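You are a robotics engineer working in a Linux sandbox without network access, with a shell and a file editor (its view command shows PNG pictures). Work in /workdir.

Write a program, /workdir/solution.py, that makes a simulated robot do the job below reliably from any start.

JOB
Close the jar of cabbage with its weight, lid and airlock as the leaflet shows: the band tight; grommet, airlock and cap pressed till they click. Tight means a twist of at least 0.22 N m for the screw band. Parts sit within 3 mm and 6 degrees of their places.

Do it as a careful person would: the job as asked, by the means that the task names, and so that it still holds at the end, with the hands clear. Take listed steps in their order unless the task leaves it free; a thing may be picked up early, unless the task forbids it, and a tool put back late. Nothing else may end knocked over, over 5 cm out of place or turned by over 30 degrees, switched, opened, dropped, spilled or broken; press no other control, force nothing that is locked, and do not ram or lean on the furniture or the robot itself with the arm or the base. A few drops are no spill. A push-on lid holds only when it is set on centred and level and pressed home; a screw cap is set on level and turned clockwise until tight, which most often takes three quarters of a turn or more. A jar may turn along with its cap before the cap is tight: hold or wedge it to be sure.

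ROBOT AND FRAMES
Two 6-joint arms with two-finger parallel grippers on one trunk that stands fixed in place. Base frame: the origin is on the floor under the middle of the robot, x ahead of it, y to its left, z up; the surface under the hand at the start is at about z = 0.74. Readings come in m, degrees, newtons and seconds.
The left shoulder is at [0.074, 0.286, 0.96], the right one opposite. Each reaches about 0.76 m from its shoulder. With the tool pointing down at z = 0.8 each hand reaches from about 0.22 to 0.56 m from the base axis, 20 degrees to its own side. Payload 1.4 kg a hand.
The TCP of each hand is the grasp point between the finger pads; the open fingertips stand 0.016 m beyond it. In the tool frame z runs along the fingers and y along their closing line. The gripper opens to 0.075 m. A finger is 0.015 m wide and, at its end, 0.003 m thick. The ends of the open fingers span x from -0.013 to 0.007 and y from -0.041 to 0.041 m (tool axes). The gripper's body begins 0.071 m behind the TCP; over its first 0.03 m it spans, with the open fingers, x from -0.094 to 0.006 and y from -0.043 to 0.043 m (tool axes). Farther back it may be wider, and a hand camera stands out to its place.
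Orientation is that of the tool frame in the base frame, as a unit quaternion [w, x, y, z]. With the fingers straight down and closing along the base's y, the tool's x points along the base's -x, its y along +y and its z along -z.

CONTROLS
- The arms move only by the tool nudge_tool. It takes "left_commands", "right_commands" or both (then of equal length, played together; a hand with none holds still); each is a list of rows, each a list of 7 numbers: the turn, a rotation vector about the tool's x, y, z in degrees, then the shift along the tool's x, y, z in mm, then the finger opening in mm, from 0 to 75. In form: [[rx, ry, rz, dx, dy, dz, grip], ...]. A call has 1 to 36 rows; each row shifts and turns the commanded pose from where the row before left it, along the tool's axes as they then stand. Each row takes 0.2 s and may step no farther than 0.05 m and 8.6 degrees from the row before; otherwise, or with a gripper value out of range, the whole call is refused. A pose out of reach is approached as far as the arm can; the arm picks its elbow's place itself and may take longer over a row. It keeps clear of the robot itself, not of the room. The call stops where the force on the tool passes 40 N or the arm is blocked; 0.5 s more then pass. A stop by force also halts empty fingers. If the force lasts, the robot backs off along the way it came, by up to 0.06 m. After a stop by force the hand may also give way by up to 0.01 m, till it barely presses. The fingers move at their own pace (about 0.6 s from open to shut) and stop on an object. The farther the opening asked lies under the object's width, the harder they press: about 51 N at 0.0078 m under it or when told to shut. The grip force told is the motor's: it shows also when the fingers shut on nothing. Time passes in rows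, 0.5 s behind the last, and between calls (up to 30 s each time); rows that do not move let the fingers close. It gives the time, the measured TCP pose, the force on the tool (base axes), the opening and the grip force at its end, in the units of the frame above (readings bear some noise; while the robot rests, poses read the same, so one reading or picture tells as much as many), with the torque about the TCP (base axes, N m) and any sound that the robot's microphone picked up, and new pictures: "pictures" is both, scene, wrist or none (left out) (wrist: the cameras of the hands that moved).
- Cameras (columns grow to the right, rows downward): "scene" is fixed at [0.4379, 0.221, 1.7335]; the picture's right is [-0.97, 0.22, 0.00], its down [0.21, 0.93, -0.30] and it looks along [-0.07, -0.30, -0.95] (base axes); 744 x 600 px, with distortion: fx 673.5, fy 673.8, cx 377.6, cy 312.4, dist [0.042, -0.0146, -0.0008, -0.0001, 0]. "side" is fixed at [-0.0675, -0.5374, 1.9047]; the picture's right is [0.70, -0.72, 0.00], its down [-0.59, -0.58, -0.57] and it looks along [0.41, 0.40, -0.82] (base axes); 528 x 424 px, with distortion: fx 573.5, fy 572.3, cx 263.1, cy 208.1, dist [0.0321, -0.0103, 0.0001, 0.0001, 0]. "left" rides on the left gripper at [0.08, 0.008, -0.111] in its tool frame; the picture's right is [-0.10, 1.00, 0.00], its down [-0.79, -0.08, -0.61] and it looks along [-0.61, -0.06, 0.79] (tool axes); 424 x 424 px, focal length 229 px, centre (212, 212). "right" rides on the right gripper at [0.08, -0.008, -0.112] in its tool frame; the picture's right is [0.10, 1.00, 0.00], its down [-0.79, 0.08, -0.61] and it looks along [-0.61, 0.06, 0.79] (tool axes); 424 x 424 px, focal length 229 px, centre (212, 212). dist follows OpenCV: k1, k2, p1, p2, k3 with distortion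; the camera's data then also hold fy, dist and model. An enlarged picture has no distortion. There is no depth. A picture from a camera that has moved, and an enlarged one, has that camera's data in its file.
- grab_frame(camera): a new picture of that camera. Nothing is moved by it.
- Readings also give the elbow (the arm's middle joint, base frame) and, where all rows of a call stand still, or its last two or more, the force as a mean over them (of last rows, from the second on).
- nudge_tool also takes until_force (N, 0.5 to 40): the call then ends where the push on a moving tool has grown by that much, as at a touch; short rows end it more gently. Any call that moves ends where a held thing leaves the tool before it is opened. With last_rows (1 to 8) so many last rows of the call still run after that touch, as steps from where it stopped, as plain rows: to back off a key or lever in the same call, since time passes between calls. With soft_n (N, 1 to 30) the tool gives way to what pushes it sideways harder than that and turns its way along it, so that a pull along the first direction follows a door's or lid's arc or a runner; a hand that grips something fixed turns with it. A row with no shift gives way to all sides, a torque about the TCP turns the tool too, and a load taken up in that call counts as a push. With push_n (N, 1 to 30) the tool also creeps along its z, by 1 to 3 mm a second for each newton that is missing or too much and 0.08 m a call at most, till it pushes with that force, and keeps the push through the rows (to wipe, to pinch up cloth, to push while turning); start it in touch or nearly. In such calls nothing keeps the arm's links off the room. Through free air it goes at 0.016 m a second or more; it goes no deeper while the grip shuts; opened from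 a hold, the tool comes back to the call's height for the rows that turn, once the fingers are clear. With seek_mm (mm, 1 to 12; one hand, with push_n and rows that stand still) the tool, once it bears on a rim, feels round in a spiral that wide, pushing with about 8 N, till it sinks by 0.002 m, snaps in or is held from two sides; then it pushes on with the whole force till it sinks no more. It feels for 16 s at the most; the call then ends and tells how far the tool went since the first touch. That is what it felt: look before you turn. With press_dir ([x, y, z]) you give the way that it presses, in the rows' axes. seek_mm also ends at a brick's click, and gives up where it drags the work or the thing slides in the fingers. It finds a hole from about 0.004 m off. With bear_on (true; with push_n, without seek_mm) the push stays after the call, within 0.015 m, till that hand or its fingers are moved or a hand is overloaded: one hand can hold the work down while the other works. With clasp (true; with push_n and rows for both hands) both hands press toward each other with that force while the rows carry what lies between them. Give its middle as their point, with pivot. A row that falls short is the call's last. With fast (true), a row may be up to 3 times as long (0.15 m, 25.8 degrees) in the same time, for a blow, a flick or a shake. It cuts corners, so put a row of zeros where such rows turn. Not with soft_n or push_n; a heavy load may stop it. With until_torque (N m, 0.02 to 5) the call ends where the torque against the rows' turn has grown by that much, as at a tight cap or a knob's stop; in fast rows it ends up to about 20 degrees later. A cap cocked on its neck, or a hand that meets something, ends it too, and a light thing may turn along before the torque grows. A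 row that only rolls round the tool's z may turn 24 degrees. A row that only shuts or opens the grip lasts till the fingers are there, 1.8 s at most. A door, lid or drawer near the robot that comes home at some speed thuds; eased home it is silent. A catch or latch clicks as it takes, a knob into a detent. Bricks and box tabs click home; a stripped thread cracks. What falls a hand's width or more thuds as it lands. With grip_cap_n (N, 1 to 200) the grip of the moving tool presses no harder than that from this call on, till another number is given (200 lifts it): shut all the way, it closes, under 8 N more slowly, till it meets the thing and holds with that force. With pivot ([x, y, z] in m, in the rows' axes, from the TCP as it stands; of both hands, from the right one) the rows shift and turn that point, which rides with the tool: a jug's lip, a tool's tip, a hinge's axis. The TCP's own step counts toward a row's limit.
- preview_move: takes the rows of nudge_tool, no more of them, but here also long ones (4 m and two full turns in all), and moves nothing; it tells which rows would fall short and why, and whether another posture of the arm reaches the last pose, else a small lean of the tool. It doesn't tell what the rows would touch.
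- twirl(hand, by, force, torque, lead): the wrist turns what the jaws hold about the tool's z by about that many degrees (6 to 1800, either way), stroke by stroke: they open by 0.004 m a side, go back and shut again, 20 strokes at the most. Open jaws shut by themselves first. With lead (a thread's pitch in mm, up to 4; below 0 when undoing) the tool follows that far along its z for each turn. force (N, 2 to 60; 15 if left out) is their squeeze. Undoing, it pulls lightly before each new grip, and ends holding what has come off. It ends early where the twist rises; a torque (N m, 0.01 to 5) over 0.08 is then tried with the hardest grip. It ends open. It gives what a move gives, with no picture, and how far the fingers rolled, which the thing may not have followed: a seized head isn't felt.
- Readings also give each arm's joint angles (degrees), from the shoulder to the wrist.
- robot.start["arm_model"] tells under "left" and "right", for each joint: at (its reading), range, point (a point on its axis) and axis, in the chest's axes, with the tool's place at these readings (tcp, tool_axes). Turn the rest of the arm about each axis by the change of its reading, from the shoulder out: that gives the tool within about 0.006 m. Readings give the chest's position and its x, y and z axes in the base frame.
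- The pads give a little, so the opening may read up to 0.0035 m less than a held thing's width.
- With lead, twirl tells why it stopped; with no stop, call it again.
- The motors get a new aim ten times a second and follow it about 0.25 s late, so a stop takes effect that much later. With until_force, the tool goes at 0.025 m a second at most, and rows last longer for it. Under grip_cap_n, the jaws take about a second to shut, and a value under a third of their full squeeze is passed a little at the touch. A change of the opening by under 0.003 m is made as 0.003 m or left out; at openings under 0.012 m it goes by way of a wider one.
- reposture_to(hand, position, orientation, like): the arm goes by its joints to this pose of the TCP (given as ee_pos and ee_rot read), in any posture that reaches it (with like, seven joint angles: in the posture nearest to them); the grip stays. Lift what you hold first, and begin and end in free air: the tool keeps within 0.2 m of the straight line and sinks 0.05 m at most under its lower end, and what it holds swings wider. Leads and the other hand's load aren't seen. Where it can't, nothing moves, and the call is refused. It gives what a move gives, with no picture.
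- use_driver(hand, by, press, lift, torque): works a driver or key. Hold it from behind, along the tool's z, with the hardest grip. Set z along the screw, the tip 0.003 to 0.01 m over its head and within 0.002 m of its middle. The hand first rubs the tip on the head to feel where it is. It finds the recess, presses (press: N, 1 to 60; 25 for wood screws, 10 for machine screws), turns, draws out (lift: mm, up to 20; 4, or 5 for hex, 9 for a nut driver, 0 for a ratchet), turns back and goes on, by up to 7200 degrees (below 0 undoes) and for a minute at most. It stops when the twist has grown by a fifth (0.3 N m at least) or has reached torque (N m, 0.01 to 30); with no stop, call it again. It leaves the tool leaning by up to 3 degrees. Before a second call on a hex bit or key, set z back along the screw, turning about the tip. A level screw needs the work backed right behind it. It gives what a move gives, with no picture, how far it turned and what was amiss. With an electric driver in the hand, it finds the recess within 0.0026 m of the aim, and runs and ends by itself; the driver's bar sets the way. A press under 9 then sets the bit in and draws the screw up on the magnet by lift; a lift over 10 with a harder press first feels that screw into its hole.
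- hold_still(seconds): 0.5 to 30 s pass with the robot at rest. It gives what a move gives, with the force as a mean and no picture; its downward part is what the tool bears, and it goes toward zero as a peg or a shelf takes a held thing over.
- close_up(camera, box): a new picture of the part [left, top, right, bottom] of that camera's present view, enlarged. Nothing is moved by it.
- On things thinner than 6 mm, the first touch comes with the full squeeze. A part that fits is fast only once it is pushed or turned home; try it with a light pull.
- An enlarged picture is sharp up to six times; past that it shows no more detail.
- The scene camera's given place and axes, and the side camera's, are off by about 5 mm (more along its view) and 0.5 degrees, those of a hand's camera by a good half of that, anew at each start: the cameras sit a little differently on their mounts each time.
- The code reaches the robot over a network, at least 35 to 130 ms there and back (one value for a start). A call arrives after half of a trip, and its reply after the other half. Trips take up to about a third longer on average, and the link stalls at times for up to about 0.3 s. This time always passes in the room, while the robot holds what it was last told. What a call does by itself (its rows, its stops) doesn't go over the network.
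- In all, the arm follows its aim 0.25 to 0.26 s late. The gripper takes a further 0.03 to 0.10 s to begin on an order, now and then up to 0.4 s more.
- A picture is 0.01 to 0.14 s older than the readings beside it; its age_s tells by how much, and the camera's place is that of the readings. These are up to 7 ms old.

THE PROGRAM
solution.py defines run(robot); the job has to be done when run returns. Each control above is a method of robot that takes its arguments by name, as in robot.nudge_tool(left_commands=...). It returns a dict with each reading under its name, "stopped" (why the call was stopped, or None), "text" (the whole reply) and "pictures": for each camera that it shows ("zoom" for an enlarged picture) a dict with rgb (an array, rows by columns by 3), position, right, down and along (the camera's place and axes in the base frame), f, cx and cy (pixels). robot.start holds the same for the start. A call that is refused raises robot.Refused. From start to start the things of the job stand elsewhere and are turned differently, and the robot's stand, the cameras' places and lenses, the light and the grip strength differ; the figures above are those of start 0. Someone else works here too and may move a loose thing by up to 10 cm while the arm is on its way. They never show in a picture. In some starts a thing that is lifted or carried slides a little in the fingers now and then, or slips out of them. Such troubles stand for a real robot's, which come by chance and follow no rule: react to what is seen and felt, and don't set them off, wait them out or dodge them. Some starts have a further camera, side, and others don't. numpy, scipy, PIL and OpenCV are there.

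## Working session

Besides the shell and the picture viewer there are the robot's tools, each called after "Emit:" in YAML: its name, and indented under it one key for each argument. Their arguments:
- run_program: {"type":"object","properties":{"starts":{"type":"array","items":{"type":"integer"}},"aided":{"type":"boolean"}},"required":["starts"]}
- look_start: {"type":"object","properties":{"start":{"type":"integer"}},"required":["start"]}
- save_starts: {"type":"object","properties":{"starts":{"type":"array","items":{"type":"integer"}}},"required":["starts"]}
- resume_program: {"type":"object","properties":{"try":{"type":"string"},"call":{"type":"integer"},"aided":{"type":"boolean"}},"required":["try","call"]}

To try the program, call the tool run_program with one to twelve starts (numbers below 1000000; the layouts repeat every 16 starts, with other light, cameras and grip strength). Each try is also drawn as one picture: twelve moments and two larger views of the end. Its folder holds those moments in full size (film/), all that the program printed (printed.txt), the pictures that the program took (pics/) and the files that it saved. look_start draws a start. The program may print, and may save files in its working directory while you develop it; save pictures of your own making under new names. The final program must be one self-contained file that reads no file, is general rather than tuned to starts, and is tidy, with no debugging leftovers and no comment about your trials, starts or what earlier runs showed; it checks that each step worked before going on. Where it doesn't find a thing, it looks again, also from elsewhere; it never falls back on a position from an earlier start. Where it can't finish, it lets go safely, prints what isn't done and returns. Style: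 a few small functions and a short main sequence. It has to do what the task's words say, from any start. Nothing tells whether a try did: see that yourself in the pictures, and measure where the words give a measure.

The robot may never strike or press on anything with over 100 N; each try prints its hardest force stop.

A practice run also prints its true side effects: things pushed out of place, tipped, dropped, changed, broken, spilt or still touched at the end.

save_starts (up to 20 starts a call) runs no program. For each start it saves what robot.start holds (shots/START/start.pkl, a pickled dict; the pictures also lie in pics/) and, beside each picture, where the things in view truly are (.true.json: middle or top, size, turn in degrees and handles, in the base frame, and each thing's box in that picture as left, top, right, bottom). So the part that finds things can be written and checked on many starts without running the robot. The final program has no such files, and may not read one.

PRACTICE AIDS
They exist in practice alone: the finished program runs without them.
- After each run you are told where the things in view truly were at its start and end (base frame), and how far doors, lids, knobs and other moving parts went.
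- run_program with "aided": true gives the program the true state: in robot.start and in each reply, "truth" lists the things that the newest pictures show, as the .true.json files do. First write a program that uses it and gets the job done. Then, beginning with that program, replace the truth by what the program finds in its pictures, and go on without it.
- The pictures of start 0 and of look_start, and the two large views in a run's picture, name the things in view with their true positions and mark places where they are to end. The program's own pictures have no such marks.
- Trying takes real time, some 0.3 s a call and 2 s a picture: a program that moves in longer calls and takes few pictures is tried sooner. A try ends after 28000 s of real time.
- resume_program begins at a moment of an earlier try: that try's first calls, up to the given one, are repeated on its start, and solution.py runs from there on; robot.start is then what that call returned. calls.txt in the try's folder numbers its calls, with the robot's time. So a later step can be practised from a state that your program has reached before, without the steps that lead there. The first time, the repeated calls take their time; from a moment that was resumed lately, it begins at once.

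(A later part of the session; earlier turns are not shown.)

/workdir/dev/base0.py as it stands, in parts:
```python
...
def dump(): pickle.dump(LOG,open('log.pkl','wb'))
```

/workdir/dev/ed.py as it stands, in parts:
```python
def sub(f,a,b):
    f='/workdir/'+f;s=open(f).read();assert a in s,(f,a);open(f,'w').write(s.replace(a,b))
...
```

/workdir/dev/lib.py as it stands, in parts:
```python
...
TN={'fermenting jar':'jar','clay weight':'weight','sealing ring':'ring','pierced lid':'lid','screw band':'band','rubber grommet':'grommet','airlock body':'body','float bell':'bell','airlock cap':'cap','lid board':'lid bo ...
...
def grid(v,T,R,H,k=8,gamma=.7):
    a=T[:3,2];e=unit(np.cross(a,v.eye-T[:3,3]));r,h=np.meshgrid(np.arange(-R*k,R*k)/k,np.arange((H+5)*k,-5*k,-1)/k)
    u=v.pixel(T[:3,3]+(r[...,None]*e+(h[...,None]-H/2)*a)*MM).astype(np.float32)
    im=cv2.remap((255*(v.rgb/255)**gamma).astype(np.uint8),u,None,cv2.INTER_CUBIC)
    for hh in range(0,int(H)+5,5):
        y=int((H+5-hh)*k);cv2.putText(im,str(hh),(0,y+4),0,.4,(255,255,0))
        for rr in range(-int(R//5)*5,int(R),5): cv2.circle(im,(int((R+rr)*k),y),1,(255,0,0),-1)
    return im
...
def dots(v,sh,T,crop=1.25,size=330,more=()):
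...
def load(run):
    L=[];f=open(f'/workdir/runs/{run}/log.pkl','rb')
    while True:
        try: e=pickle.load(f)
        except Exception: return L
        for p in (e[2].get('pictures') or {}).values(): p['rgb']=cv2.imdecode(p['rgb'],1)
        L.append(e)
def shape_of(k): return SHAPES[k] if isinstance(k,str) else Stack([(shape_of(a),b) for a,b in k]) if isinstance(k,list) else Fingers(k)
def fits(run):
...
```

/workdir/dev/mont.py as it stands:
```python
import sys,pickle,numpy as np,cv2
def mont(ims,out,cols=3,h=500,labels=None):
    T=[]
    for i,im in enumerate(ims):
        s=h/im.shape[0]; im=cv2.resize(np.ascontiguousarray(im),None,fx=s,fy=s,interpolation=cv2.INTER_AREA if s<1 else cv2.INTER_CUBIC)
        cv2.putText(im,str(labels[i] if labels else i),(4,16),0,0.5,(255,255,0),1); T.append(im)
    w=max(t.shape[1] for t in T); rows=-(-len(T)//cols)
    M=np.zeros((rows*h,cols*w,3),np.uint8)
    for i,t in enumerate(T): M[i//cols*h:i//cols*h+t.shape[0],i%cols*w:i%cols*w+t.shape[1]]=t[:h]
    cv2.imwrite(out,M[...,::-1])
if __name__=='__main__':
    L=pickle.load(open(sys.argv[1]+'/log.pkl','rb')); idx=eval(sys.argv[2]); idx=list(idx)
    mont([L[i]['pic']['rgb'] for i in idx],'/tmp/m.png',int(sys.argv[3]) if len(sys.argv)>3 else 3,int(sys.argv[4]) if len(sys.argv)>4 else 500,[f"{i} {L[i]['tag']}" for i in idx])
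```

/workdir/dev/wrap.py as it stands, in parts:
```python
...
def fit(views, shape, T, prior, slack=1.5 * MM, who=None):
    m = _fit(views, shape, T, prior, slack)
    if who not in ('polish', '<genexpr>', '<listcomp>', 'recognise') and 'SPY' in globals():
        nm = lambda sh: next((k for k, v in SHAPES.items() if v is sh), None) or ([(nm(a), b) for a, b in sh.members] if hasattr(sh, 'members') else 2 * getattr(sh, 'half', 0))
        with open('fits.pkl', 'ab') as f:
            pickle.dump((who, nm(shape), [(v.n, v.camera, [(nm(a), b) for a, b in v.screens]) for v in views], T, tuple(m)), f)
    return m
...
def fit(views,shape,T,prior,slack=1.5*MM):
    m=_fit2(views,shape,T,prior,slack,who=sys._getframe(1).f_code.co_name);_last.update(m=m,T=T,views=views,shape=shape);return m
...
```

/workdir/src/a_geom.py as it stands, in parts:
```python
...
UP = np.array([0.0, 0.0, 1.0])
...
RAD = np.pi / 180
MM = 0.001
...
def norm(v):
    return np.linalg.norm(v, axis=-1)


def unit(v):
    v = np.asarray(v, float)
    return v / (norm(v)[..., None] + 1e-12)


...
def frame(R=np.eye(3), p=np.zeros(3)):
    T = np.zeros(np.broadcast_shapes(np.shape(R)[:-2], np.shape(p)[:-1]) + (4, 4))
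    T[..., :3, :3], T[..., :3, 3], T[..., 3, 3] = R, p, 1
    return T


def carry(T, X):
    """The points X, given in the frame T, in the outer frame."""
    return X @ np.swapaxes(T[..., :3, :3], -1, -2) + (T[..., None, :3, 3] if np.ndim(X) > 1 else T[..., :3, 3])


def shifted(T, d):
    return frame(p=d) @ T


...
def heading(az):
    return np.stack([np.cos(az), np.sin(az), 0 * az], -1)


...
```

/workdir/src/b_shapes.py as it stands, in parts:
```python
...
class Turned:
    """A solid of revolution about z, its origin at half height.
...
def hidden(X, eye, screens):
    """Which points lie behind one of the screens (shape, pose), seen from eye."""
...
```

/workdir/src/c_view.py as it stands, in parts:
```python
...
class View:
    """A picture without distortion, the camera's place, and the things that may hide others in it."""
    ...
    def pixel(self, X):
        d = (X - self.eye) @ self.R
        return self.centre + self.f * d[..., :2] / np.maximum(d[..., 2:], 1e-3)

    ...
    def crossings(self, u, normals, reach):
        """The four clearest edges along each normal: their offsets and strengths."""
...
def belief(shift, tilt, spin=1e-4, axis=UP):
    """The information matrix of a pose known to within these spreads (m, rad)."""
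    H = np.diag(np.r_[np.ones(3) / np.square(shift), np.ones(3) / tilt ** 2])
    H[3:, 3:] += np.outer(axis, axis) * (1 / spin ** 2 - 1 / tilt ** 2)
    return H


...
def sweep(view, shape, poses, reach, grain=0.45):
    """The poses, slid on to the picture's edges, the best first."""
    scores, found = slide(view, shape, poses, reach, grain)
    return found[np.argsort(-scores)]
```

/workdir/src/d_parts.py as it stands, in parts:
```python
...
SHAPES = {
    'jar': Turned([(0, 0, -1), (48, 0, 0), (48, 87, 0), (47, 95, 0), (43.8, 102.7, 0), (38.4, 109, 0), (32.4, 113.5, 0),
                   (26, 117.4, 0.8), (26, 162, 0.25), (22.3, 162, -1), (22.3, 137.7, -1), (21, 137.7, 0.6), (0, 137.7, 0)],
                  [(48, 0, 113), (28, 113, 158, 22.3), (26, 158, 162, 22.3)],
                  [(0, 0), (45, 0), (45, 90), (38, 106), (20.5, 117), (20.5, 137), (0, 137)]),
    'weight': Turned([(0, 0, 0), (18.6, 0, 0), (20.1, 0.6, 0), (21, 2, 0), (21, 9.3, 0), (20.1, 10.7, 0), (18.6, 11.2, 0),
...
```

```bash
cd /workdir; python3 - <<'E'
exec(open('/workdir/dev/lib.py').read())
F=fits('041_start99')
ims=[];lab=[]
for who,name,V,T,m in F:
    print(who,name if isinstance(name,str) else 'stack',[v.n for v in V],round(m.share,2),end=';') if 85<V[0].n<128 else None
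L=load('041_start99')
for who,name,V,T,m in F:
    if who=='match_jar' and V[0].n in(54,56): ims.append(dots(V[0],shape_of(name),m.pose,crop=1.2,size=440));lab.append(f'{V[0].n} jar')
for n in (90,91,125,126):
    ims.append(L[n][2]['pictures']['zoom']['rgb']);lab.append(str(n))
mont(ims,'/tmp/m.png',3,440,lab)
E
```

```text
register stack [87] 0.55;register stack [87] 0.63;register stack [87] 0.63;register stack [87] 0.52;register stack [90] 0.62;register stack [90] 0.62;register stack [90] 0.49;register stack [90] 0.53;register stack [91] 0.28;register stack [91] 0.46;register stack [91] 0.47;register stack [91] 0.5;measure weight [90, 91] 0.52;measure weight [90, 91] 0.54;register stack [108] 0.63;register stack [108] 0.63;register stack [109] 0.44;register stack [109] 0.46;measure weight [108, 109] 0.49;measure weight [108, 109] 0.52;register stack [125] 0.42;register stack [125] 0.46;register stack [126] 0.47;register stack [126] 0.51;measure weight [125, 126] 0.48;measure weight [125, 126] 0.5;measure weight [125, 126] 0.41;measure weight [125, 126] 0.42;
```

View /tmp/m.png

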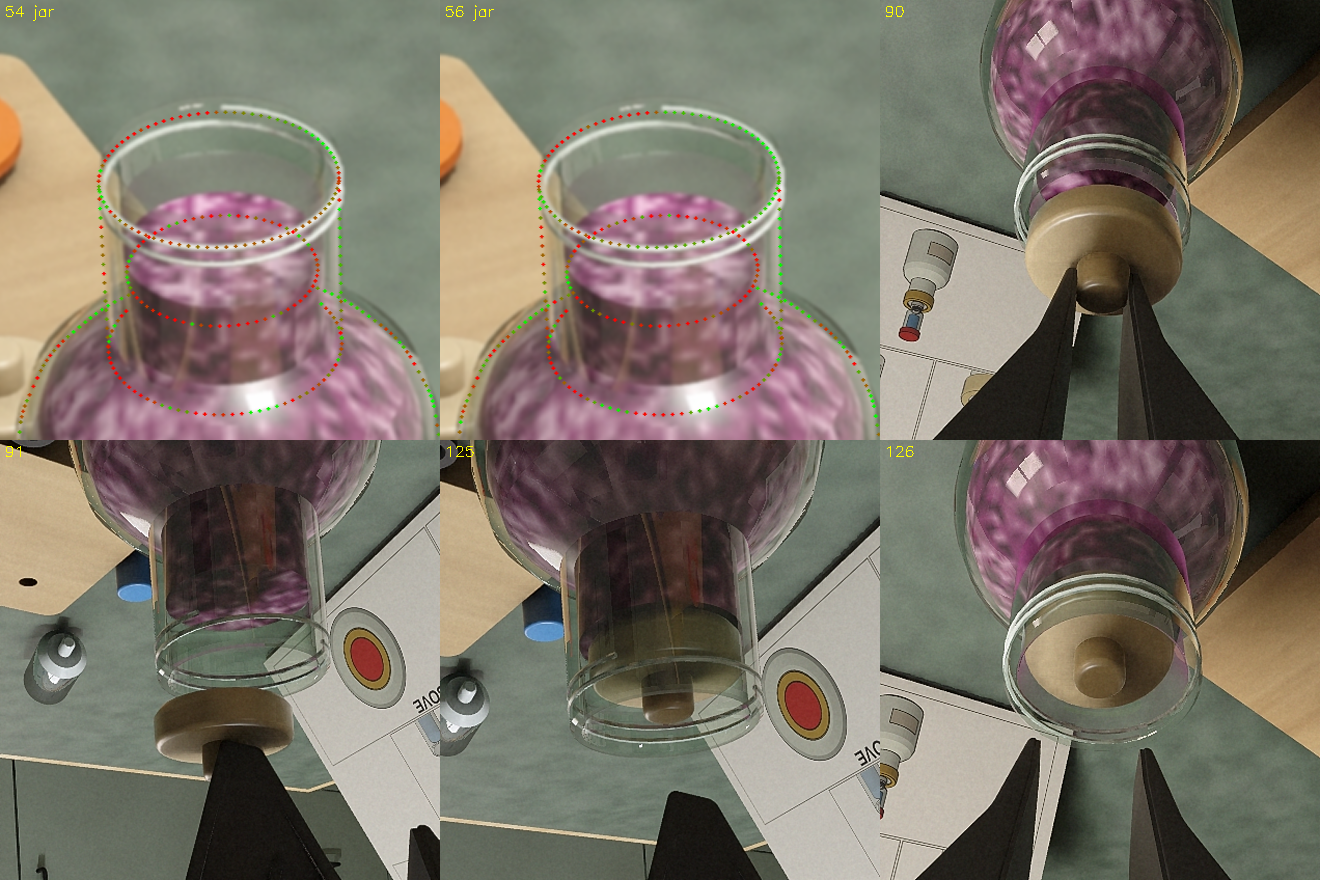

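```bash
cd /workdir; cat src/b_shapes.py | head -125; sed -n '/^Seat/,/^def grasps/p' src/g_plan.py | head -40
```

```text
# ---------------------------------------------------------------- shapes

def posed(centre, axis):
    return frame(rot(align(UP, unit(np.asarray(axis) + [1e-6, 0, 0]))), centre)


def tube_gap(P, radius, low, high, bore=-1.0):
    """Signed distance of points from a cylinder or tube about the z axis."""
    r, h = norm(P[..., :2]), np.abs(P[..., 2] - (low + high) / 2) - (high - low) / 2
    r = np.maximum(r - radius, bore - r)
    return np.hypot(np.maximum(r, 0), np.maximum(h, 0)) + np.minimum(np.maximum(r, h), 0)


def box_gap(P, half):
    d = np.abs(P) - half
    return norm(np.maximum(d, 0)) + np.minimum(d.max(-1), 0)


def strokes(corners, step):
    """Points and tangents along a chain of straight lines."""
    X, tangents = [], []
    for a, b in zip(corners[:-1], corners[1:]):
        n = max(1, round(norm(b - a) / step))
        X.append(a + np.outer((np.arange(n) + 0.5) / n, b - a))
        tangents.append(np.tile(unit(b - a), (n, 1)))
    return np.concatenate(X), np.concatenate(tangents)


class Turned:
    """A solid of revolution about z, its origin at half height.

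    profile: (radius, height, crispness of the circle there), anticlockwise, in mm.
    bulk: tubes (radius, from, to, bore) that enclose it. core: its opaque part, if it is see-through.
    """

    def __init__(self, profile, bulk, core=None):
        profile = np.array(profile, float)
        self.height = profile[:, 1].max() * MM
        self.bulk = np.array([(*tube, -1000)[:4] for tube in bulk]) * MM - [0, self.height / 2, self.height / 2, 0]
        self.corners, self.crisp = profile[:, :2] * MM - [0, self.height / 2], profile[:, 2]
        self.radius = self.corners[:, 0].max()
        self.size = np.hypot(self.radius, self.height / 2)
        self.step = min(2 * MM, self.size / 14)
        self.sides = np.roll(self.corners, -1, 0) - self.corners
        self.normals = unit(self.sides[:, ::-1] * [1, -1])
        self.convex = np.sum(np.roll(self.normals, 1, 0) * self.sides, 1) < 0
        counts = (2 * np.pi * self.corners[:, 0] / self.step).astype(int) * (self.crisp >= 0)
        self.circle = np.repeat(np.arange(len(counts)), counts)
        self.phase = np.concatenate([(np.arange(n) + 0.5) / max(n, 1) for n in counts]) * 2 * np.pi
        self.clear = core is not None
        solid = np.zeros((int(self.height * 1e4) + 9, int(self.radius * 1e4) + 4), np.uint8)
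        cv2.fillPoly(solid, [np.round(np.array(core or profile)[:, :2] * 10 + [0, 4]).astype(np.int32)], 1)
        self.solid = cv2.erode(solid, np.ones((3, 3), np.uint8)) > 0
        self.hull = np.array([k * r * heading(t) + h * UP for r, *ends, _ in self.bulk for h in ends
                              for k in (1, 0.75) for t in np.arange(16) * np.pi / 8])

    def gap(self, P):
        return np.min([tube_gap(P, *c) for c in self.bulk], 0)

    def contains(self, P):
        rows, columns = self.solid.shape
        return self.solid[np.clip(((P[..., 2] + self.height / 2) * 1e4 + 4.5).astype(int), 0, rows - 1),
                          np.clip((norm(P[..., :2]) * 1e4 + 0.5).astype(int), 0, columns - 1)]

    def edges(self, eye):
        """The points, tangents and weights of the edges seen from eye."""
        k, az, far = self.circle, np.arctan2(eye[1], eye[0]), norm(eye[:2]) + 1e-9
        out = heading(self.phase + az)
        X = [out * self.corners[k, :1] + UP * self.corners[k, 1:]]
        sight = np.c_[np.sum((eye - X[0]) * out, 1), eye[2] - X[0][:, 2]]
        below, above = np.sum(self.normals[k - 1] * sight, 1), np.sum(self.normals[k] * sight, 1)
        crease = (below > 0) & (above > 0) | self.clear
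        weights = [np.where((below * above < 0) & self.convex[k], 1, self.crisp[k] * crease)]
        tangents = [np.cross(UP, out)]
        for n, p, side, crisp in zip(self.normals, self.corners, self.sides, self.crisp):
            cos = (p[0] - n[1] * (eye[2] - p[1]) / n[0]) / far if n[0] > 0.2 and crisp >= 0 else 2
            count = round(norm(side) * far / norm(eye) / self.step)
            for sign in (1, -1) if abs(cos) < 1 and count else ():
                plane = np.array([heading(az + sign * np.arccos(cos)), UP])
                X.append((p + np.outer((np.arange(count) + 0.5) / count, side)) @ plane)
                tangents.append(np.tile(unit(side) @ plane, (count, 1)))
                weights.append(np.ones(count))
        X, tangents, weights = map(np.concatenate, (X, tangents, weights))
        keep = np.flatnonzero(weights)
        reach = np.r_[0.3, 0.6, np.arange(1, 2000 * self.size, 500 * self.step)] * MM
        keep = keep[~self.contains(X[keep, None] + unit(eye - X[keep])[:, None] * reach[:, None]).any(1)]
        return X[keep], tangents[keep], weights[keep]


def hidden(X, eye, screens):
    """Which points lie behind one of the screens (shape, pose), seen from eye."""
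    behind = np.zeros(len(X), bool)
    for screen, S in screens:
        P = carry(np.linalg.inv(S), X)
        sight = unit(carry(np.linalg.inv(S), eye) - P)
        reach = np.linspace(-1.5, 1.5, 60) * screen.size - np.sum(P * sight, 1)[:, None]
        behind |= screen.contains(P[:, None] + sight[:, None] * np.maximum(reach, MM)[..., None]).any(1)
    return behind


class Stack:
    """Things (shape, pose) that sit on one another, taken as one."""
    size, step = 0.04, 2 * MM

    def __init__(self, members):
        self.members = members

    def edges(self, eye):
        found = []
        for shape, T in self.members:
            X, tangents, weights = shape.edges(carry(np.linalg.inv(T), eye))
            X = carry(T, X)
            seen = ~hidden(X, eye, [member for member in self.members if member[0] is not shape]) & (X[:, 2] > -0.08)
            found.append((X[seen], tangents[seen] @ T[:3, :3].T, weights[seen] * shape.step / self.step))
        return tuple(map(np.concatenate, zip(*found)))


class Board:
    """A square wooden board with rounded corners."""
    height = 18 * MM

    def __init__(self, width):
        self.half = np.array([width, width, self.height]) / 2
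        self.size, self.step, corner = norm(self.half), 4 * MM, 9 * MM
        outline = [(width / 2 - corner) * 2 ** 0.5 * heading((k + 0.5) * np.pi / 2) + corner * heading((k + t) * np.pi / 2)
Seat = namedtuple('Seat', 'base touch entered release home')
SEATS = {'weight': Seat('jar', 162, 152, 141, 137.7), 'ring': Seat('jar', 162, 160.5, 159.5, 157),
         'lid': Seat('ring', 9, 6.5, 4, 4), 'band': Seat('jar', 168, 159, 155, 150), 'grommet': Seat('lid', 16, 12.5, 9.5, 8),
         'body': Seat('grommet', 17, 9, 5, 3), 'bell': Seat('body', 74, 64, 54, 27), 'cap': Seat('body', 74, 70.5, 67.5, 66)}

Grasps = namedtuple('Grasps', 'poses width opening merit')  # tool poses in a part's frame, by way of holding and by spin
Move = namedtuple('Move', 'value arm width opening pick place')  # place: where the part goes, None for its seat
FAIR = 1.0  # a move of this value is worth no rest on the way


def mouth(room, name):
    return carry(room[name], UP * SHAPES[name].height / 2)


def seat_pose(room, name, height):
    """The pose of a part whose foot stands this many mm above the foot of its base."""
    base = SEATS[name].base
    return frame(p=mouth(room, base) + UP * (height * MM - SHAPES[base].height + SHAPES[name].height / 2))


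def backed(T, distance):
    return shifted(T, -distance * T[..., :3, 2])


def spun(G):
    """Tool poses in a part's frame, spun about its axis."""
    return frame(rot(np.outer(np.arange(0, 360, 12) * RAD, UP))) @ G[..., None, :, :]


@cache
def grasps(name):
```

```bash
cd /workdir; cat > dev/u1.py <<'E'
exec(open('/workdir/dev/lib.py').read())
import re
out=[]
for run in sorted(os.path.basename(p) for k in('032','033','041') for p in glob.glob(f'/workdir/runs/{k}_start*')):
    txt=open(f'/workdir/runs/{run}/out.txt').read();marks={m[1]:int(m[2]) for m in re.finditer(r'===== (\w+) (\d+)',txt)}
    end=marks.get('lid',marks.get('ring',400)+150);G={}
    L=load(run);f=open(f'/workdir/runs/{run}/fits.pkl','rb')
    while True:
        try: who,name,V,T,m=pickle.load(f)
        except EOFError: break
        if who in('register','match_jar') and V[0][0]<end: G.setdefault(V[0][0],[]).append((who,name,V[0],T,m))
    for n,g in G.items():
        who,name,(n,C,S),T,m=g[0];p=L[n][2]['pictures']['zoom']
        tr={}
        for e in L[:n+1]: tr.update({TN[t['name']]:t for t in e[2].get('truth') or [] if t['name'] in TN})
        out.append(dict(run=run,n=n,who=who,stack=name,cam=C,screens=S,T=T,ms=[x[4] for x in g],name=L[n][1]['camera'],pic=dict(p,rgb=cv2.imencode('.png',p['rgb'])[1]),jar=tr.get('jar')))
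pickle.dump(out,open('/workdir/dev/bare.pkl','wb'));print(len(out),sum(o['who']=='register' for o in out))
E
time python3 dev/u1.py; ls -la dev/bare.pkl; df -h /workdir | tail -1
cat > dev/u0.py <<'E'
exec(open('/workdir/dev/lib.py').read());cv2.setNumThreads(1)
B=pickle.load(open('/workdir/dev/bare.pkl','rb'))
def mk(c):
    v=View(dict(c['pic'],rgb=cv2.imdecode(c['pic']['rgb'],1)));v.camera=c['cam'];v.screens=[(shape_of(a),b) for a,b in c['screens']];v.n=c['n'];return v
E
python3 - <<'E'
exec(open('/workdir/dev/u0.py').read())
ims=[];lab=[];seen=set()
for c in B:
    if c['who']!='register' or len(c['stack'])>1 or c['run'] in seen: continue
    m=max(c['ms'],key=lambda m:m[2]);dip=np.degrees(np.arcsin(unit(c['cam'][:3,3]-c['T'][:3,3])[2]))
    if dip>22 or m[1]<.58: continue
    seen.add(c['run']);v=mk(c);v.rgb=np.float32(cv2.imdecode(c['pic']['rgb'],1))
    im=grid(v,m[0]@c['stack'][0][1],50,162,k=5,gamma=.6)[:400];ims.append(cv2.copyMakeBorder(im,0,100,0,0,cv2.BORDER_CONSTANT));lab.append(f"{c['run']} {c['n']} d{dip:.0f} {m[1]:.2f}")
print(len(ims));mont(ims[:6],'/tmp/m.png',3,500,lab)
E
```

```text
1015 910
-rw-r--r-- 1 agent agent 311460887 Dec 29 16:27 dev/bare.pkl
/dev/vda        252G   14G   68G  17% /
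10
real	1m10.763s
user	1m7.915s
sys	0m2.695s
```

View /tmp/m.png

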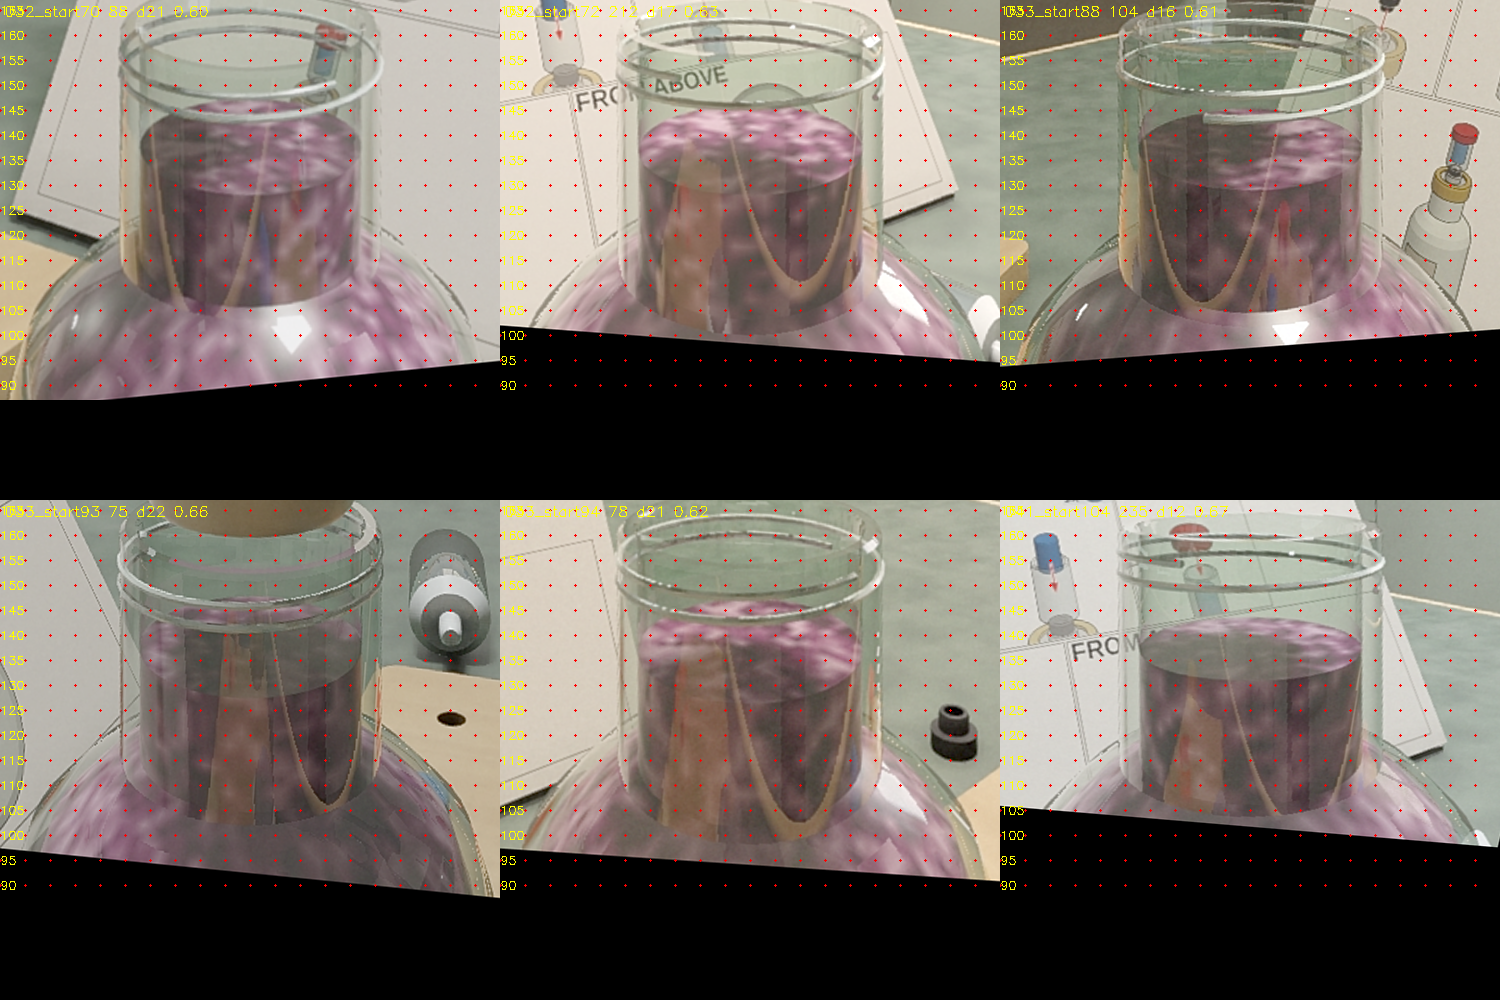

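```bash
cd /workdir; cat > dev/u2.py <<'E'
exec(open('/workdir/dev/u0.py').read())
V=[];cnt={}
for c in B:
    if c['who']!='register' or 'ring' not in [a for a,b in c['stack']]: continue
    m=max(c['ms'],key=lambda m:m[2]);k=(c['run'],c['name'])
    if m[1]<.58 or k in cnt: continue
    cnt[k]=1;v=mk(c);v.screens+=[(shape_of(a),m[0]@b) for a,b in c['stack'] if a!='jar'];V.append((v,m[0]@dict(c['stack'])['jar']@frame(p=-UP*.081)))
del B
print(len(V))
def strength(v,X,tg):
    u=v.pixel(X);n=unit(v.pixel(X+1e-4*tg)-u)[:,::-1]*[-1,1]
    ok=(np.abs(u-v.extent/2)<v.extent/2-6).all(1)&~hidden(X,v.eye,v.screens)
    if ok.sum()==0: return 0,0
    o,s=v.crossings(u[ok],n[ok],4);return (s*np.exp(-.5*(o/1.)**2)).max(1).sum(),ok.sum()
# circles, near and far halves
def circ(r,h,half):
    a=b=0
    for v,T in V:
        e=carry(np.linalg.inv(T),v.eye);t=np.arctan2(e[1],e[0])+np.linspace(-1.2,1.2,20)+half*np.pi
        x,y=strength(v,carry(T,heading(t)*r*MM+UP*h*MM),np.cross(UP,heading(t))@T[:3,:3].T);a+=x;b+=y
    return a/max(b,1)
def sil(r,h,slope):  # slope: angle of the normal above level
    a=b=0;n=np.array([np.cos(slope),np.sin(slope)]);side=np.array([-n[1],n[0]])
    for v,T in V:
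        e=carry(np.linalg.inv(T),v.eye);az=np.arctan2(e[1],e[0]);cos=(r*MM-n[1]*(e[2]-h*MM)/n[0])/norm(e[:2])
        if abs(cos)>=1: continue
        for s in(1,-1):
            pl=np.array([heading(az+s*np.arccos(cos)),UP]);X=(np.array([r,h])+np.outer([-1.5,0,1.5],side))*MM@pl
            x,y=strength(v,carry(T,X),np.tile(side@pl,(3,1))@T[:3,:3].T);a+=x;b+=y
    return a/max(b,1)
np.set_printoptions(precision=0,linewidth=220)
print('column',np.arange(20,27.5,.5)*10,np.array([sil(r,127,0) for r in np.arange(20,27.5,.5)])*100,sep='\n')
for r in(22,23,24,26):
    print('junction',r,np.array([circ(r,h,0) for h in np.arange(110,121)])*100)
for r in(21,22):
  for half in(0,1): print('top',r,half,np.array([circ(r,h,half) for h in np.arange(134,142,.5)])*100)
for (r,h,sl) in((47,91,7),(45.4,98.8,22),(41.1,105.8,40),(35.4,111.2,53),(29.2,115.4,58)):
    n=np.array([np.cos(sl*RAD),np.sin(sl*RAD)])
    print('shoulder',r,h,np.array([sil(*(np.array([r,h])+d*n),sl*RAD) for d in np.arange(-5,2.1,.5)])*100)
E
time python3 dev/u2.py
```

```text
34
column
[200. 205. 210. 215. 220. 225. 230. 235. 240. 245. 250. 255. 260. 265. 270.]
[26. 20. 22. 55. 59. 15.  9. 15. 30. 40. 48. 51. 71. 28. 10.]
junction 22 [20. 22. 28. 28. 23. 23. 18. 38. 25. 24. 23.]
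junction 23 [20. 22. 23. 26. 32. 27. 20. 16. 26. 22. 25.]
junction 24 [16. 17. 20. 26. 29. 36. 29. 22. 20. 23. 21.]
junction 26 [13. 13. 13. 12. 12. 13. 17. 60. 44. 23. 23.]
top 21 0 [19. 20. 21. 24. 30. 37. 41. 37. 19. 13. 23. 31. 38. 36. 32. 33.]
top 21 1 [47.  0.  0.  0.  0.  0.  0.  0.  0.  0.  0.  0.  0.  0.  0.  0.]
top 22 0 [18. 21. 22. 18. 14. 18. 25. 35. 59. 48. 24. 20. 23. 27. 32. 33.]
top 22 1 [17. 18. 19. 10. 14. 21. 23. 14. 27. 52. 40. 15.  4. 12. 20. 37.]
shoulder 47 91 [42. 44. 32. 35. 45. 34. 39. 50. 42. 32. 30. 70. 70. 13.  3.]
shoulder 45.4 98.8 [28. 27. 52. 32. 23. 27. 34. 35. 54. 58. 70. 24.  7.  6.  7.]
shoulder 41.1 105.8 [30. 40. 35. 31. 41. 29. 35. 36. 64. 46. 77. 35.  8.  9. 10.]
shoulder 35.4 111.2 [20. 13. 15. 29. 26. 35. 32. 29. 40. 37. 70. 36. 13. 12.  8.]
shoulder 29.2 115.4 [12. 16. 14. 12. 11. 11. 11. 16. 20. 18. 14. 15. 14.  7.  7.]
real	0m5.529s
user	0m5.454s
sys	0m0.189s
```

```bash
cd /workdir; python3 - <<'E'
exec(open('/workdir/dev/u2.py').read().split("np.set_printoptions(precision=0")[0])
np.set_printoptions(precision=0,linewidth=220)
# support-function scan: for each slope, the distance of the tangent line from the point (20,87)
for sl in (0,10,20,30,40,50,58):
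    n=np.array([np.cos(sl*RAD),np.sin(sl*RAD)]);side=np.array([-n[1],n[0]])
    G=np.array([(48,87),(47,95),(43.8,102.7),(38.4,109),(32.4,113.5),(26,117.4)]);p=G[(G@n).argmax()]
    print(sl,p,np.array([max(sil(*(p+d*n+k*side),sl*RAD) for k in(-3,0,3)) for d in np.arange(-7,1.1,.5)])*100)
V.sort(key=lambda vt:unit(vt[0].eye-vt[1][:3,3]-UP*.1)[2])
ims=[cv2.copyMakeBorder(grid(v,T@frame(p=UP*.081),52,162,k=7,gamma=.6)[200:650],0,278,0,0,cv2.BORDER_CONSTANT) for v,T in V[:4]]
im=np.vstack([np.hstack([i[:420] for i in ims[:2]]),np.hstack([i[:420] for i in ims[2:]])]);cv2.imwrite('/tmp/m.png',im[...,::-1])
E
```

```text
34
0 [48. 87.] [38. 42. 36. 31. 37. 49. 65. 48. 30. 18. 24. 31. 27. 63. 81. 16.  2.]
10 [47. 95.] [41. 32. 44. 51. 61. 50. 47. 38. 25. 34. 58. 52. 45. 64. 85. 41.  7.]
20 [47. 95.] [30. 27. 34. 33. 45. 52. 50. 21. 23. 25. 37. 47. 54. 74. 32.  5.  4.]
30 [ 44. 103.] [39. 37. 38. 40. 37. 36. 39. 47. 33. 43. 34. 77. 62. 54. 77. 22.  9.]
40 [ 44. 103.] [24. 28. 40. 38. 32. 39. 39. 38. 42. 36. 38. 58. 72. 55. 83. 28.  8.]
50 [ 38. 109.] [23. 23. 41. 35. 32. 24. 30. 35. 32. 26. 34. 28. 49. 65. 55.  8. 10.]
58 [ 32. 114.] [22. 31. 17. 14. 13. 16. 18. 17. 15. 12. 22. 31. 20. 19. 56. 25. 17.]
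```

View /tmp/m.png

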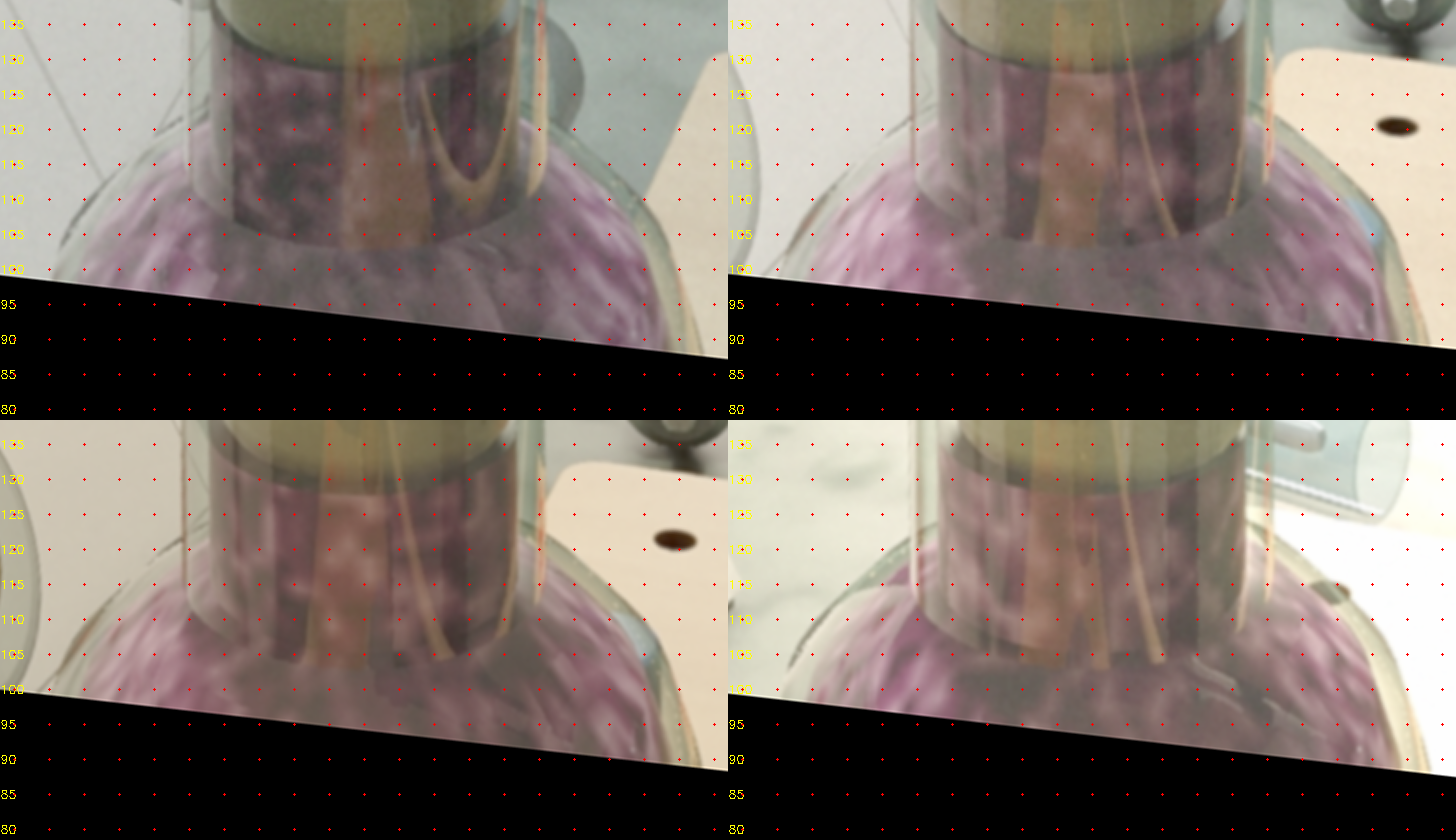

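```bash
cd /workdir; cat > dev/u3.py <<'E'
exec(open('/workdir/dev/u0.py').read())
glass=[(0, 0, -1), (48, 0, 0), (48, 87, 0), (47, 95, 0), (43.8, 102.7, 0), (38.4, 109, 0), (32.4, 113.5, 0),(26, 117.4, 0.8), (26, 162, 0.25), (22.3, 162, -1)]
bulk=[(48, 0, 113), (28, 113, 158, 22.3), (26, 158, 162, 22.3)]
core=[(0, 0), (43.5, 0), (43.5, 90), (40, 101), (33,108),(21.5, 116), (21.5, 138), (0, 138)]
M={'old':SHAPES['jar'],
   'col':Turned(glass+[(21.8,116,0),(21.8,138.3,1),(0,138.3,-1)],bulk,core),
   'sho':Turned(glass+[(43.8,80,0),(43.7,87,0),(42.7,94,0),(40,100.5,0),(35.5,105.8,0),(29.8,110.2,0),(21.8,115,0),(21.8,138.3,1),(0,138.3,-1)],bulk,core)}
if __name__=='__main__':
  part=int(sys.argv[1]);seen=set();C=[]
  for c in B:
    k=(c['run'],c['name'],tuple(a for a,b in c['stack']),c['who'])
    if 'ring' in k[2] or k in seen: continue
    seen.add(k);C.append(c)
  del B
  out=[]
  for c in C[part::2]:
    v=mk(c);T=c['T'];r={}
    for name,J in M.items():
        SHAPES['jar']=J;stack=shape_of(c['stack'])
        if c['who']=='register':
            tried=sweep(v,stack,[shifted(T,unit(T[:3,3]-v.eye)*d*.018) for d in np.linspace(-1,1,7)],.018,0.3)
            ms=[fit([v],stack,S,belief(0.005,0.01)) for S in [T,*tried[:3]]]
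            best=max(ms,key=lambda m:m.evidence)
            ms+=[fit([v],stack,shifted(best.pose,UP*d*MM),belief(0.005,0.01)) for d in(-12,-8,-4,4,8,12)]
        else:
            ms=[fit([v],stack,shifted(T,np.r_[d,0]*MM),belief([0.02, 0.02, 1e-3], 1e-4),slack=2*MM) for d in product((-6,0,6),(-6,0,6))]
        r[name]=[tuple(m) for m in ms]
    out.append(({k:c[k] for k in('run','n','who','T','jar','name')},len(c['stack']),r))
  pickle.dump(out,open(f'/tmp/u3_{part}.pkl','wb'))
E
time (python3 dev/u3.py 0 & python3 dev/u3.py 1; wait)
cat > dev/u4.py <<'E'
import pickle,numpy as np
from numpy.linalg import norm
np.set_printoptions(precision=2,suppress=True,linewidth=200)
R=pickle.load(open('/tmp/u3_0.pkl','rb'))+pickle.load(open('/tmp/u3_1.pkl','rb'))
for who in('register','match_jar'):
 for ns in(1,2):
  for name in R[0][2]:
    a=[];bad=[]
    for c,k,r in R:
        if c['who']!=who or k!=ns: continue
        ms=sorted(r[name],key=lambda m:-m[2]);b=ms[0]
        riv=next((m for m in ms if norm((m[0]-b[0])[:3,3]*([1,1,1] if who!='register' else [.3,.3,1]))>.003),(0,0,0))
        a.append((b[1],b[2],riv[2]/max(b[2],1e-3)))
        if a[-1][2]>.8: bad.append(f"{c['run'][-3:]}:{c['n']}")
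    if a: a=np.array(a);print(who,ns,name,len(a),'share',np.percentile(a[:,0],[5,50]),'ev',np.percentile(a[:,1],[5,50]),'rival',np.percentile(a[:,2],[50,90,100]),bad[:8])
E
python3 dev/u4.py
```

```text
register 1 old 72 share [0.52 0.6 ] ev [0.79 1.09] rival [0.64 0.84 0.96] ['t76:70', 't78:85', 't82:75', 't87:71', '103:133', '104:238', 't99:91', 't65:74']
register 1 col 72 share [0.57 0.63] ev [1.17 1.42] rival [0.5  0.73 0.93] ['t76:70']
register 1 sho 72 share [0.54 0.61] ev [1.21 1.52] rival [0.51 0.68 0.85] ['t76:70']
register 2 old 72 share [0.48 0.54] ev [0.85 1.15] rival [0.54 0.81 0.97] ['t72:263', 't90:124', '107:114', '108:119', '110:150', 't99:126', 't64:160', 't81:134']
register 2 col 72 share [0.5  0.56] ev [1.06 1.41] rival [0.54 0.78 0.91] ['t80:122', '102:176', '107:114', '108:119', 't99:126', 't67:127', 't98:173']
register 2 sho 72 share [0.48 0.55] ev [1.05 1.48] rival [0.52 0.76 0.95] ['t80:122', '108:119', '110:150', 't99:126']
match_jar 1 old 36 share [0.18 0.56] ev [-0.53  1.19] rival [0.23 0.41 0.8 ] ['t99:54']
match_jar 1 col 36 share [0.21 0.6 ] ev [-0.45  1.46] rival [0.13 0.33 0.72] []
match_jar 1 sho 36 share [0.17 0.56] ev [-0.93  1.86] rival [0.22 0.37 0.65] []
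match_jar 2 old 35 share [0.53 0.61] ev [1.14 1.61] rival [0.09 0.26 0.45] []
match_jar 2 col 35 share [0.52 0.6 ] ev [1.21 1.68] rival [0.1  0.34 0.42] []
match_jar 2 sho 35 share [0.49 0.55] ev [1.48 1.94] rival [0.21 0.36 0.45] []
real	4m10.013s
user	8m1.612s
sys	0m0.546s
```

```bash
cd /workdir; python3 - <<'E'
import pickle,numpy as np
from numpy.linalg import norm
np.set_printoptions(precision=1,suppress=True,linewidth=200)
R=pickle.load(open('/tmp/u3_0.pkl','rb'))+pickle.load(open('/tmp/u3_1.pkl','rb'))
for c,k,r in R:
    if f"{c['run'][-3:]}:{c['n']}" in 't76:70 t80:122 108:119 110:150 t99:126 t99:91 t99:54 107:114 102:176'.split():
      for name in ('col','sho'):
        ms=sorted(r[name],key=lambda m:-m[2]);o=[]
        for m in ms:
            if all(norm((m[0]-x[0])[:3,3]*[.4,.4,1])>.002 for x in o): o.append(m)
        print(c['run'][-3:],c['n'],c['who'][:3],name,*[f"| {(m[0]-c['T'])[:3,3]*1000} {m[1]:.2f} {m[2]:.2f}" for m in o[:3]])
for name in('old','col','sho'):
  d=np.array([(max(r[name],key=lambda m:m[2])[0]-max(r['old'],key=lambda m:m[2])[0])[:3,3]*1000 for c,k,r in R if c['who']=='register'])
  print(name,np.percentile(d[:,2],[10,50,90]),np.percentile(norm(d[:,:2],axis=1),[50,90]))
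  print([f"{c['run'][-3:]}:{c['n']}:{max(r[name],key=lambda m:m[2])[1]:.2f}" for c,k,r in R if c['who']!='register' and max(r[name],key=lambda m:m[2])[1]<.5])
E
```

```text
t76 70 reg col | [-1.3 -2.6  1.7] 0.51 0.90 | [ 6.4  6.8 -2.8] 0.49 0.83 | [ 3.3  3.7 -0.6] 0.48 0.76
t76 70 reg sho | [-1.9 -3.5  2.2] 0.49 0.93 | [ 3.7  4.3 -0.9] 0.46 0.79 | [  1.4  -0.2 -10.6] 0.39 0.45
t80 122 reg col | [-0.3 -0.5  0.4] 0.52 1.17 | [ 5.5  5.6 -2. ] 0.50 1.07 | [ 1.   1.  -5.8] 0.40 0.51
t80 122 reg sho | [ 5.1  5.3 -1.7] 0.50 1.18 | [-0.4 -0.6  0.5] 0.49 1.13 | [  4.5   4.5 -11.8] 0.39 0.51
102 176 reg col | [-2.2 -1.9  2. ] 0.57 1.42 | [ 1.6  4.  -0.3] 0.52 1.17 | [-3.6 -5.2 -3.3] 0.41 0.59
102 176 reg sho | [-1.8 -0.9  1.6] 0.56 1.55 | [-3.5 -5.1 -3.3] 0.41 0.63 | [-1.   0.4 -3.7] 0.39 0.52
107 114 reg col | [-1.1 -1.   0.9] 0.54 1.30 | [ 2.2  3.8 -1.7] 0.51 1.14 | [-1.1 -1.2 -6.8] 0.38 0.40
107 114 reg sho | [-1.1 -1.1  1. ] 0.52 1.33 | [ 3.3  5.2 -2. ] 0.44 0.84 | [-1.1 -1.2 -6.9] 0.37 0.38
108 119 reg col | [ 3.5  4.4 -0.7] 0.52 1.17 | [-3.  -3.2  2.4] 0.50 1.07 | [ 1.6  3.4 -7.3] 0.41 0.56
108 119 reg sho | [ 3.8  4.8 -0.9] 0.51 1.25 | [-3.1 -3.4  2.6] 0.48 1.08 | [ 1.8  3.5 -7.4] 0.40 0.58
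110 150 reg col | [ 0.  -0.3  0.3] 0.52 1.15 | [ 6.4  8.6 -3.4] 0.46 0.85 | [ 2.8  3.7 -0.8] 0.45 0.82
110 150 reg sho | [ 0.  -0.3  0.3] 0.50 1.20 | [ 6.4  8.5 -3.4] 0.47 1.00 | [ 2.9  3.9 -0.8] 0.44 0.86
t99 54 mat col | [ 2.4  6.7 -0.7] 0.55 1.17 | [-0.4  1.  -0.3] 0.48 0.84 | [-2.9 -4.5 -0.6] 0.42 0.54
t99 54 mat sho | [1.9 5.5 0.1] 0.50 1.27 | [-0.3  0.5 -0.2] 0.43 0.82 | [-2.1 -5.   0.2] 0.39 0.55
t99 91 reg col | [4.8 4.  0.4] 0.60 1.28 | [ 13.8  -5.8 -12.4] 0.51 0.94 | [ 6.9  1.  -9.4] 0.46 0.71
t99 91 reg sho | [4.9 3.9 0.3] 0.59 1.39 | [ 7.   0.8 -9.2] 0.43 0.65 | [ 5.1  3.7 -3.2] 0.43 0.61
t99 126 reg col | [-0.1 -0.5  0.6] 0.50 1.16 | [ 6.3  5.2 -6.7] 0.48 1.03 | [-0.6 -1.  -1.4] 0.45 0.88
t99 126 reg sho | [-0.1 -0.5  0.7] 0.51 1.34 | [ 6.7  5.5 -7.3] 0.47 1.12 | [ 0.7  0.3 -7.3] 0.38 0.52
old [0. 0. 0.] [0. 0.]
['t66:53:0.10', 't81:53:0.30', 't85:43:0.21', '105:50:0.06', '108:48:0.48']
col [-0.   0.2  1.9] [0.3 4.4]
['t66:53:0.10', 't81:53:0.30', 't85:43:0.25', '105:50:0.05']
sho [-0.1  0.2  1.9] [0.3 4.1]
['t64:56:0.47', 't66:53:0.12', 't81:53:0.25', 't85:43:0.19', '105:50:0.08', 't99:54:0.50', 't64:167:0.49', 't76:142:0.48', 't80:126:0.50', '103:193:0.48']
```

```bash
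cd /workdir; python3 - <<'E'
exec(open('/workdir/dev/ed.py').read())
sub('d_parts',"""(26, 117.4, 0.8), (26, 162, 0.25), (22.3, 162, -1), (22.3, 137.7, -1), (21, 137.7, 0.6), (0, 137.7, 0)],""",
"""(26, 117.4, 0.8), (26, 162, 0.25), (22.3, 162, -1), (43.8, 80, 0), (43.7, 87, 0), (42.7, 94, 0), (40, 100.5, 0),
                   (35.5, 105.8, 0), (29.8, 110.2, 0), (21.8, 115, 0), (21.8, 138.3, 1), (0, 138.3, -1)],""") if 0 else None
E
cat dev/ed.py; python3 - <<'E'
import glob,re,numpy as np,collections
D=collections.defaultdict(list);F=[]
for d in sorted(glob.glob('/workdir/runs/03[23]_start*')+glob.glob('/workdir/runs/041_start*')):
    rec=[]
    for l in open(d+'/out.txt'):
        m=re.search(r'recognise (\w+) (\d) sh (\S+) ev (\S+)',l)
        if m:
            if m[2]=='2': rec=[]
            rec.append((int(m[2]),float(m[3]),float(m[4])))
        m=re.search(r'\[(\d+)\] located (\w+) \[(.*)\] t(\d+) TRUE \[(.*)\] t(\d+)',l)
        if m:
            e=np.linalg.norm((np.array(m[3].split(),float)-np.array(m[5].split(),float))[:2]);r=[x for x in rec if x[0]>1]
            if e<15: D[m[2]].append((r[0][1],r[0][2],r[-1][2]/r[-1][0]))
            else: F.append(f'{d[-3:]}:{m[1]}:{m[2]}:{e:.0f} {r[0][1]} {r[0][2]} {r[-1][2]/r[-1][0]:.2f}')
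np.set_printoptions(precision=2,suppress=True)
for k,a in D.items(): a=np.array(a);print(k,len(a),'share',np.sort(a[:,0])[:4],np.median(a[:,0]),'ev2',np.sort(a[:,1])[:4],np.median(a[:,1]),'ev/view',np.sort(a[:,2])[:3])
print(*F,sep=' | ')
E
```

```text
def sub(f,a,b):
    f='/workdir/'+f;s=open(f).read();assert a in s,(f,a);open(f,'w').write(s.replace(a,b))
def cut(f,a,b,new):
    f='/workdir/'+f;s=open(f).read();i=s.index(a);j=s.index(b,i+1) if b else len(s);open(f,'w').write(s[:i]+new+s[j:])
weight 41 share [0.55 0.65 0.69 0.69] 0.8 ev2 [1.  1.3 1.6 1.6] 2.2 ev/view [0.67 0.68 0.7 ]
ring 37 share [0.81 0.82 0.82 0.84] 0.85 ev2 [4.2 4.2 4.9 4.9] 5.3 ev/view [2.1  2.1  2.45]
lid 45 share [0.62 0.7  0.7  0.72] 0.86 ev2 [3.  3.1 3.1 3.2] 4.4 ev/view [1.5  1.55 1.57]
band 33 share [0.71 0.79 0.82 0.82] 0.88 ev2 [3.9 3.9 4.1 4.3] 5.2 ev/view [1.95 1.95 2.05]
grommet 56 share [0.76 0.77 0.77 0.78] 0.84 ev2 [3.2 3.3 3.3 3.4] 4.1 ev/view [1.6  1.65 1.65]
body 43 share [0.56 0.57 0.58 0.58] 0.66 ev2 [2.3 2.3 2.5 2.5] 2.7 ev/view [1.03 1.15 1.25]
bell 29 share [0.67 0.69 0.72 0.72] 0.82 ev2 [1.9 1.9 2.5 2.8] 3.4 ev/view [0.9  0.93 1.4 ]
cap 25 share [0.75 0.76 0.76 0.77] 0.84 ev2 [2.2 2.3 2.3 2.3] 3.1 ev/view [1.1  1.13 1.18]
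t88:1501:grommet:161 0.59 0.8 0.07 | t90:780:grommet:179 0.58 0.2 0.03 | t90:862:grommet:178 0.74 0.4 0.07 | 104:131:weight:334 0.66 -0.0 -0.23 | t99:155:weight:258 0.56 0.5 0.07 | t99:181:weight:162 0.55 0.5 0.15 | t99:253:weight:328 0.89 0.8 0.15 | t99:271:weight:280 0.55 0.7 0.20 | t99:373:weight:289 0.75 -0.1 -0.30 | t99:449:weight:144 0.64 0.5 -0.07 | t99:553:weight:264 0.65 -0.1 -0.27 | t99:842:weight:144 0.64 0.4 -0.10 | t99:907:weight:273 0.7 0.3 0.03
```

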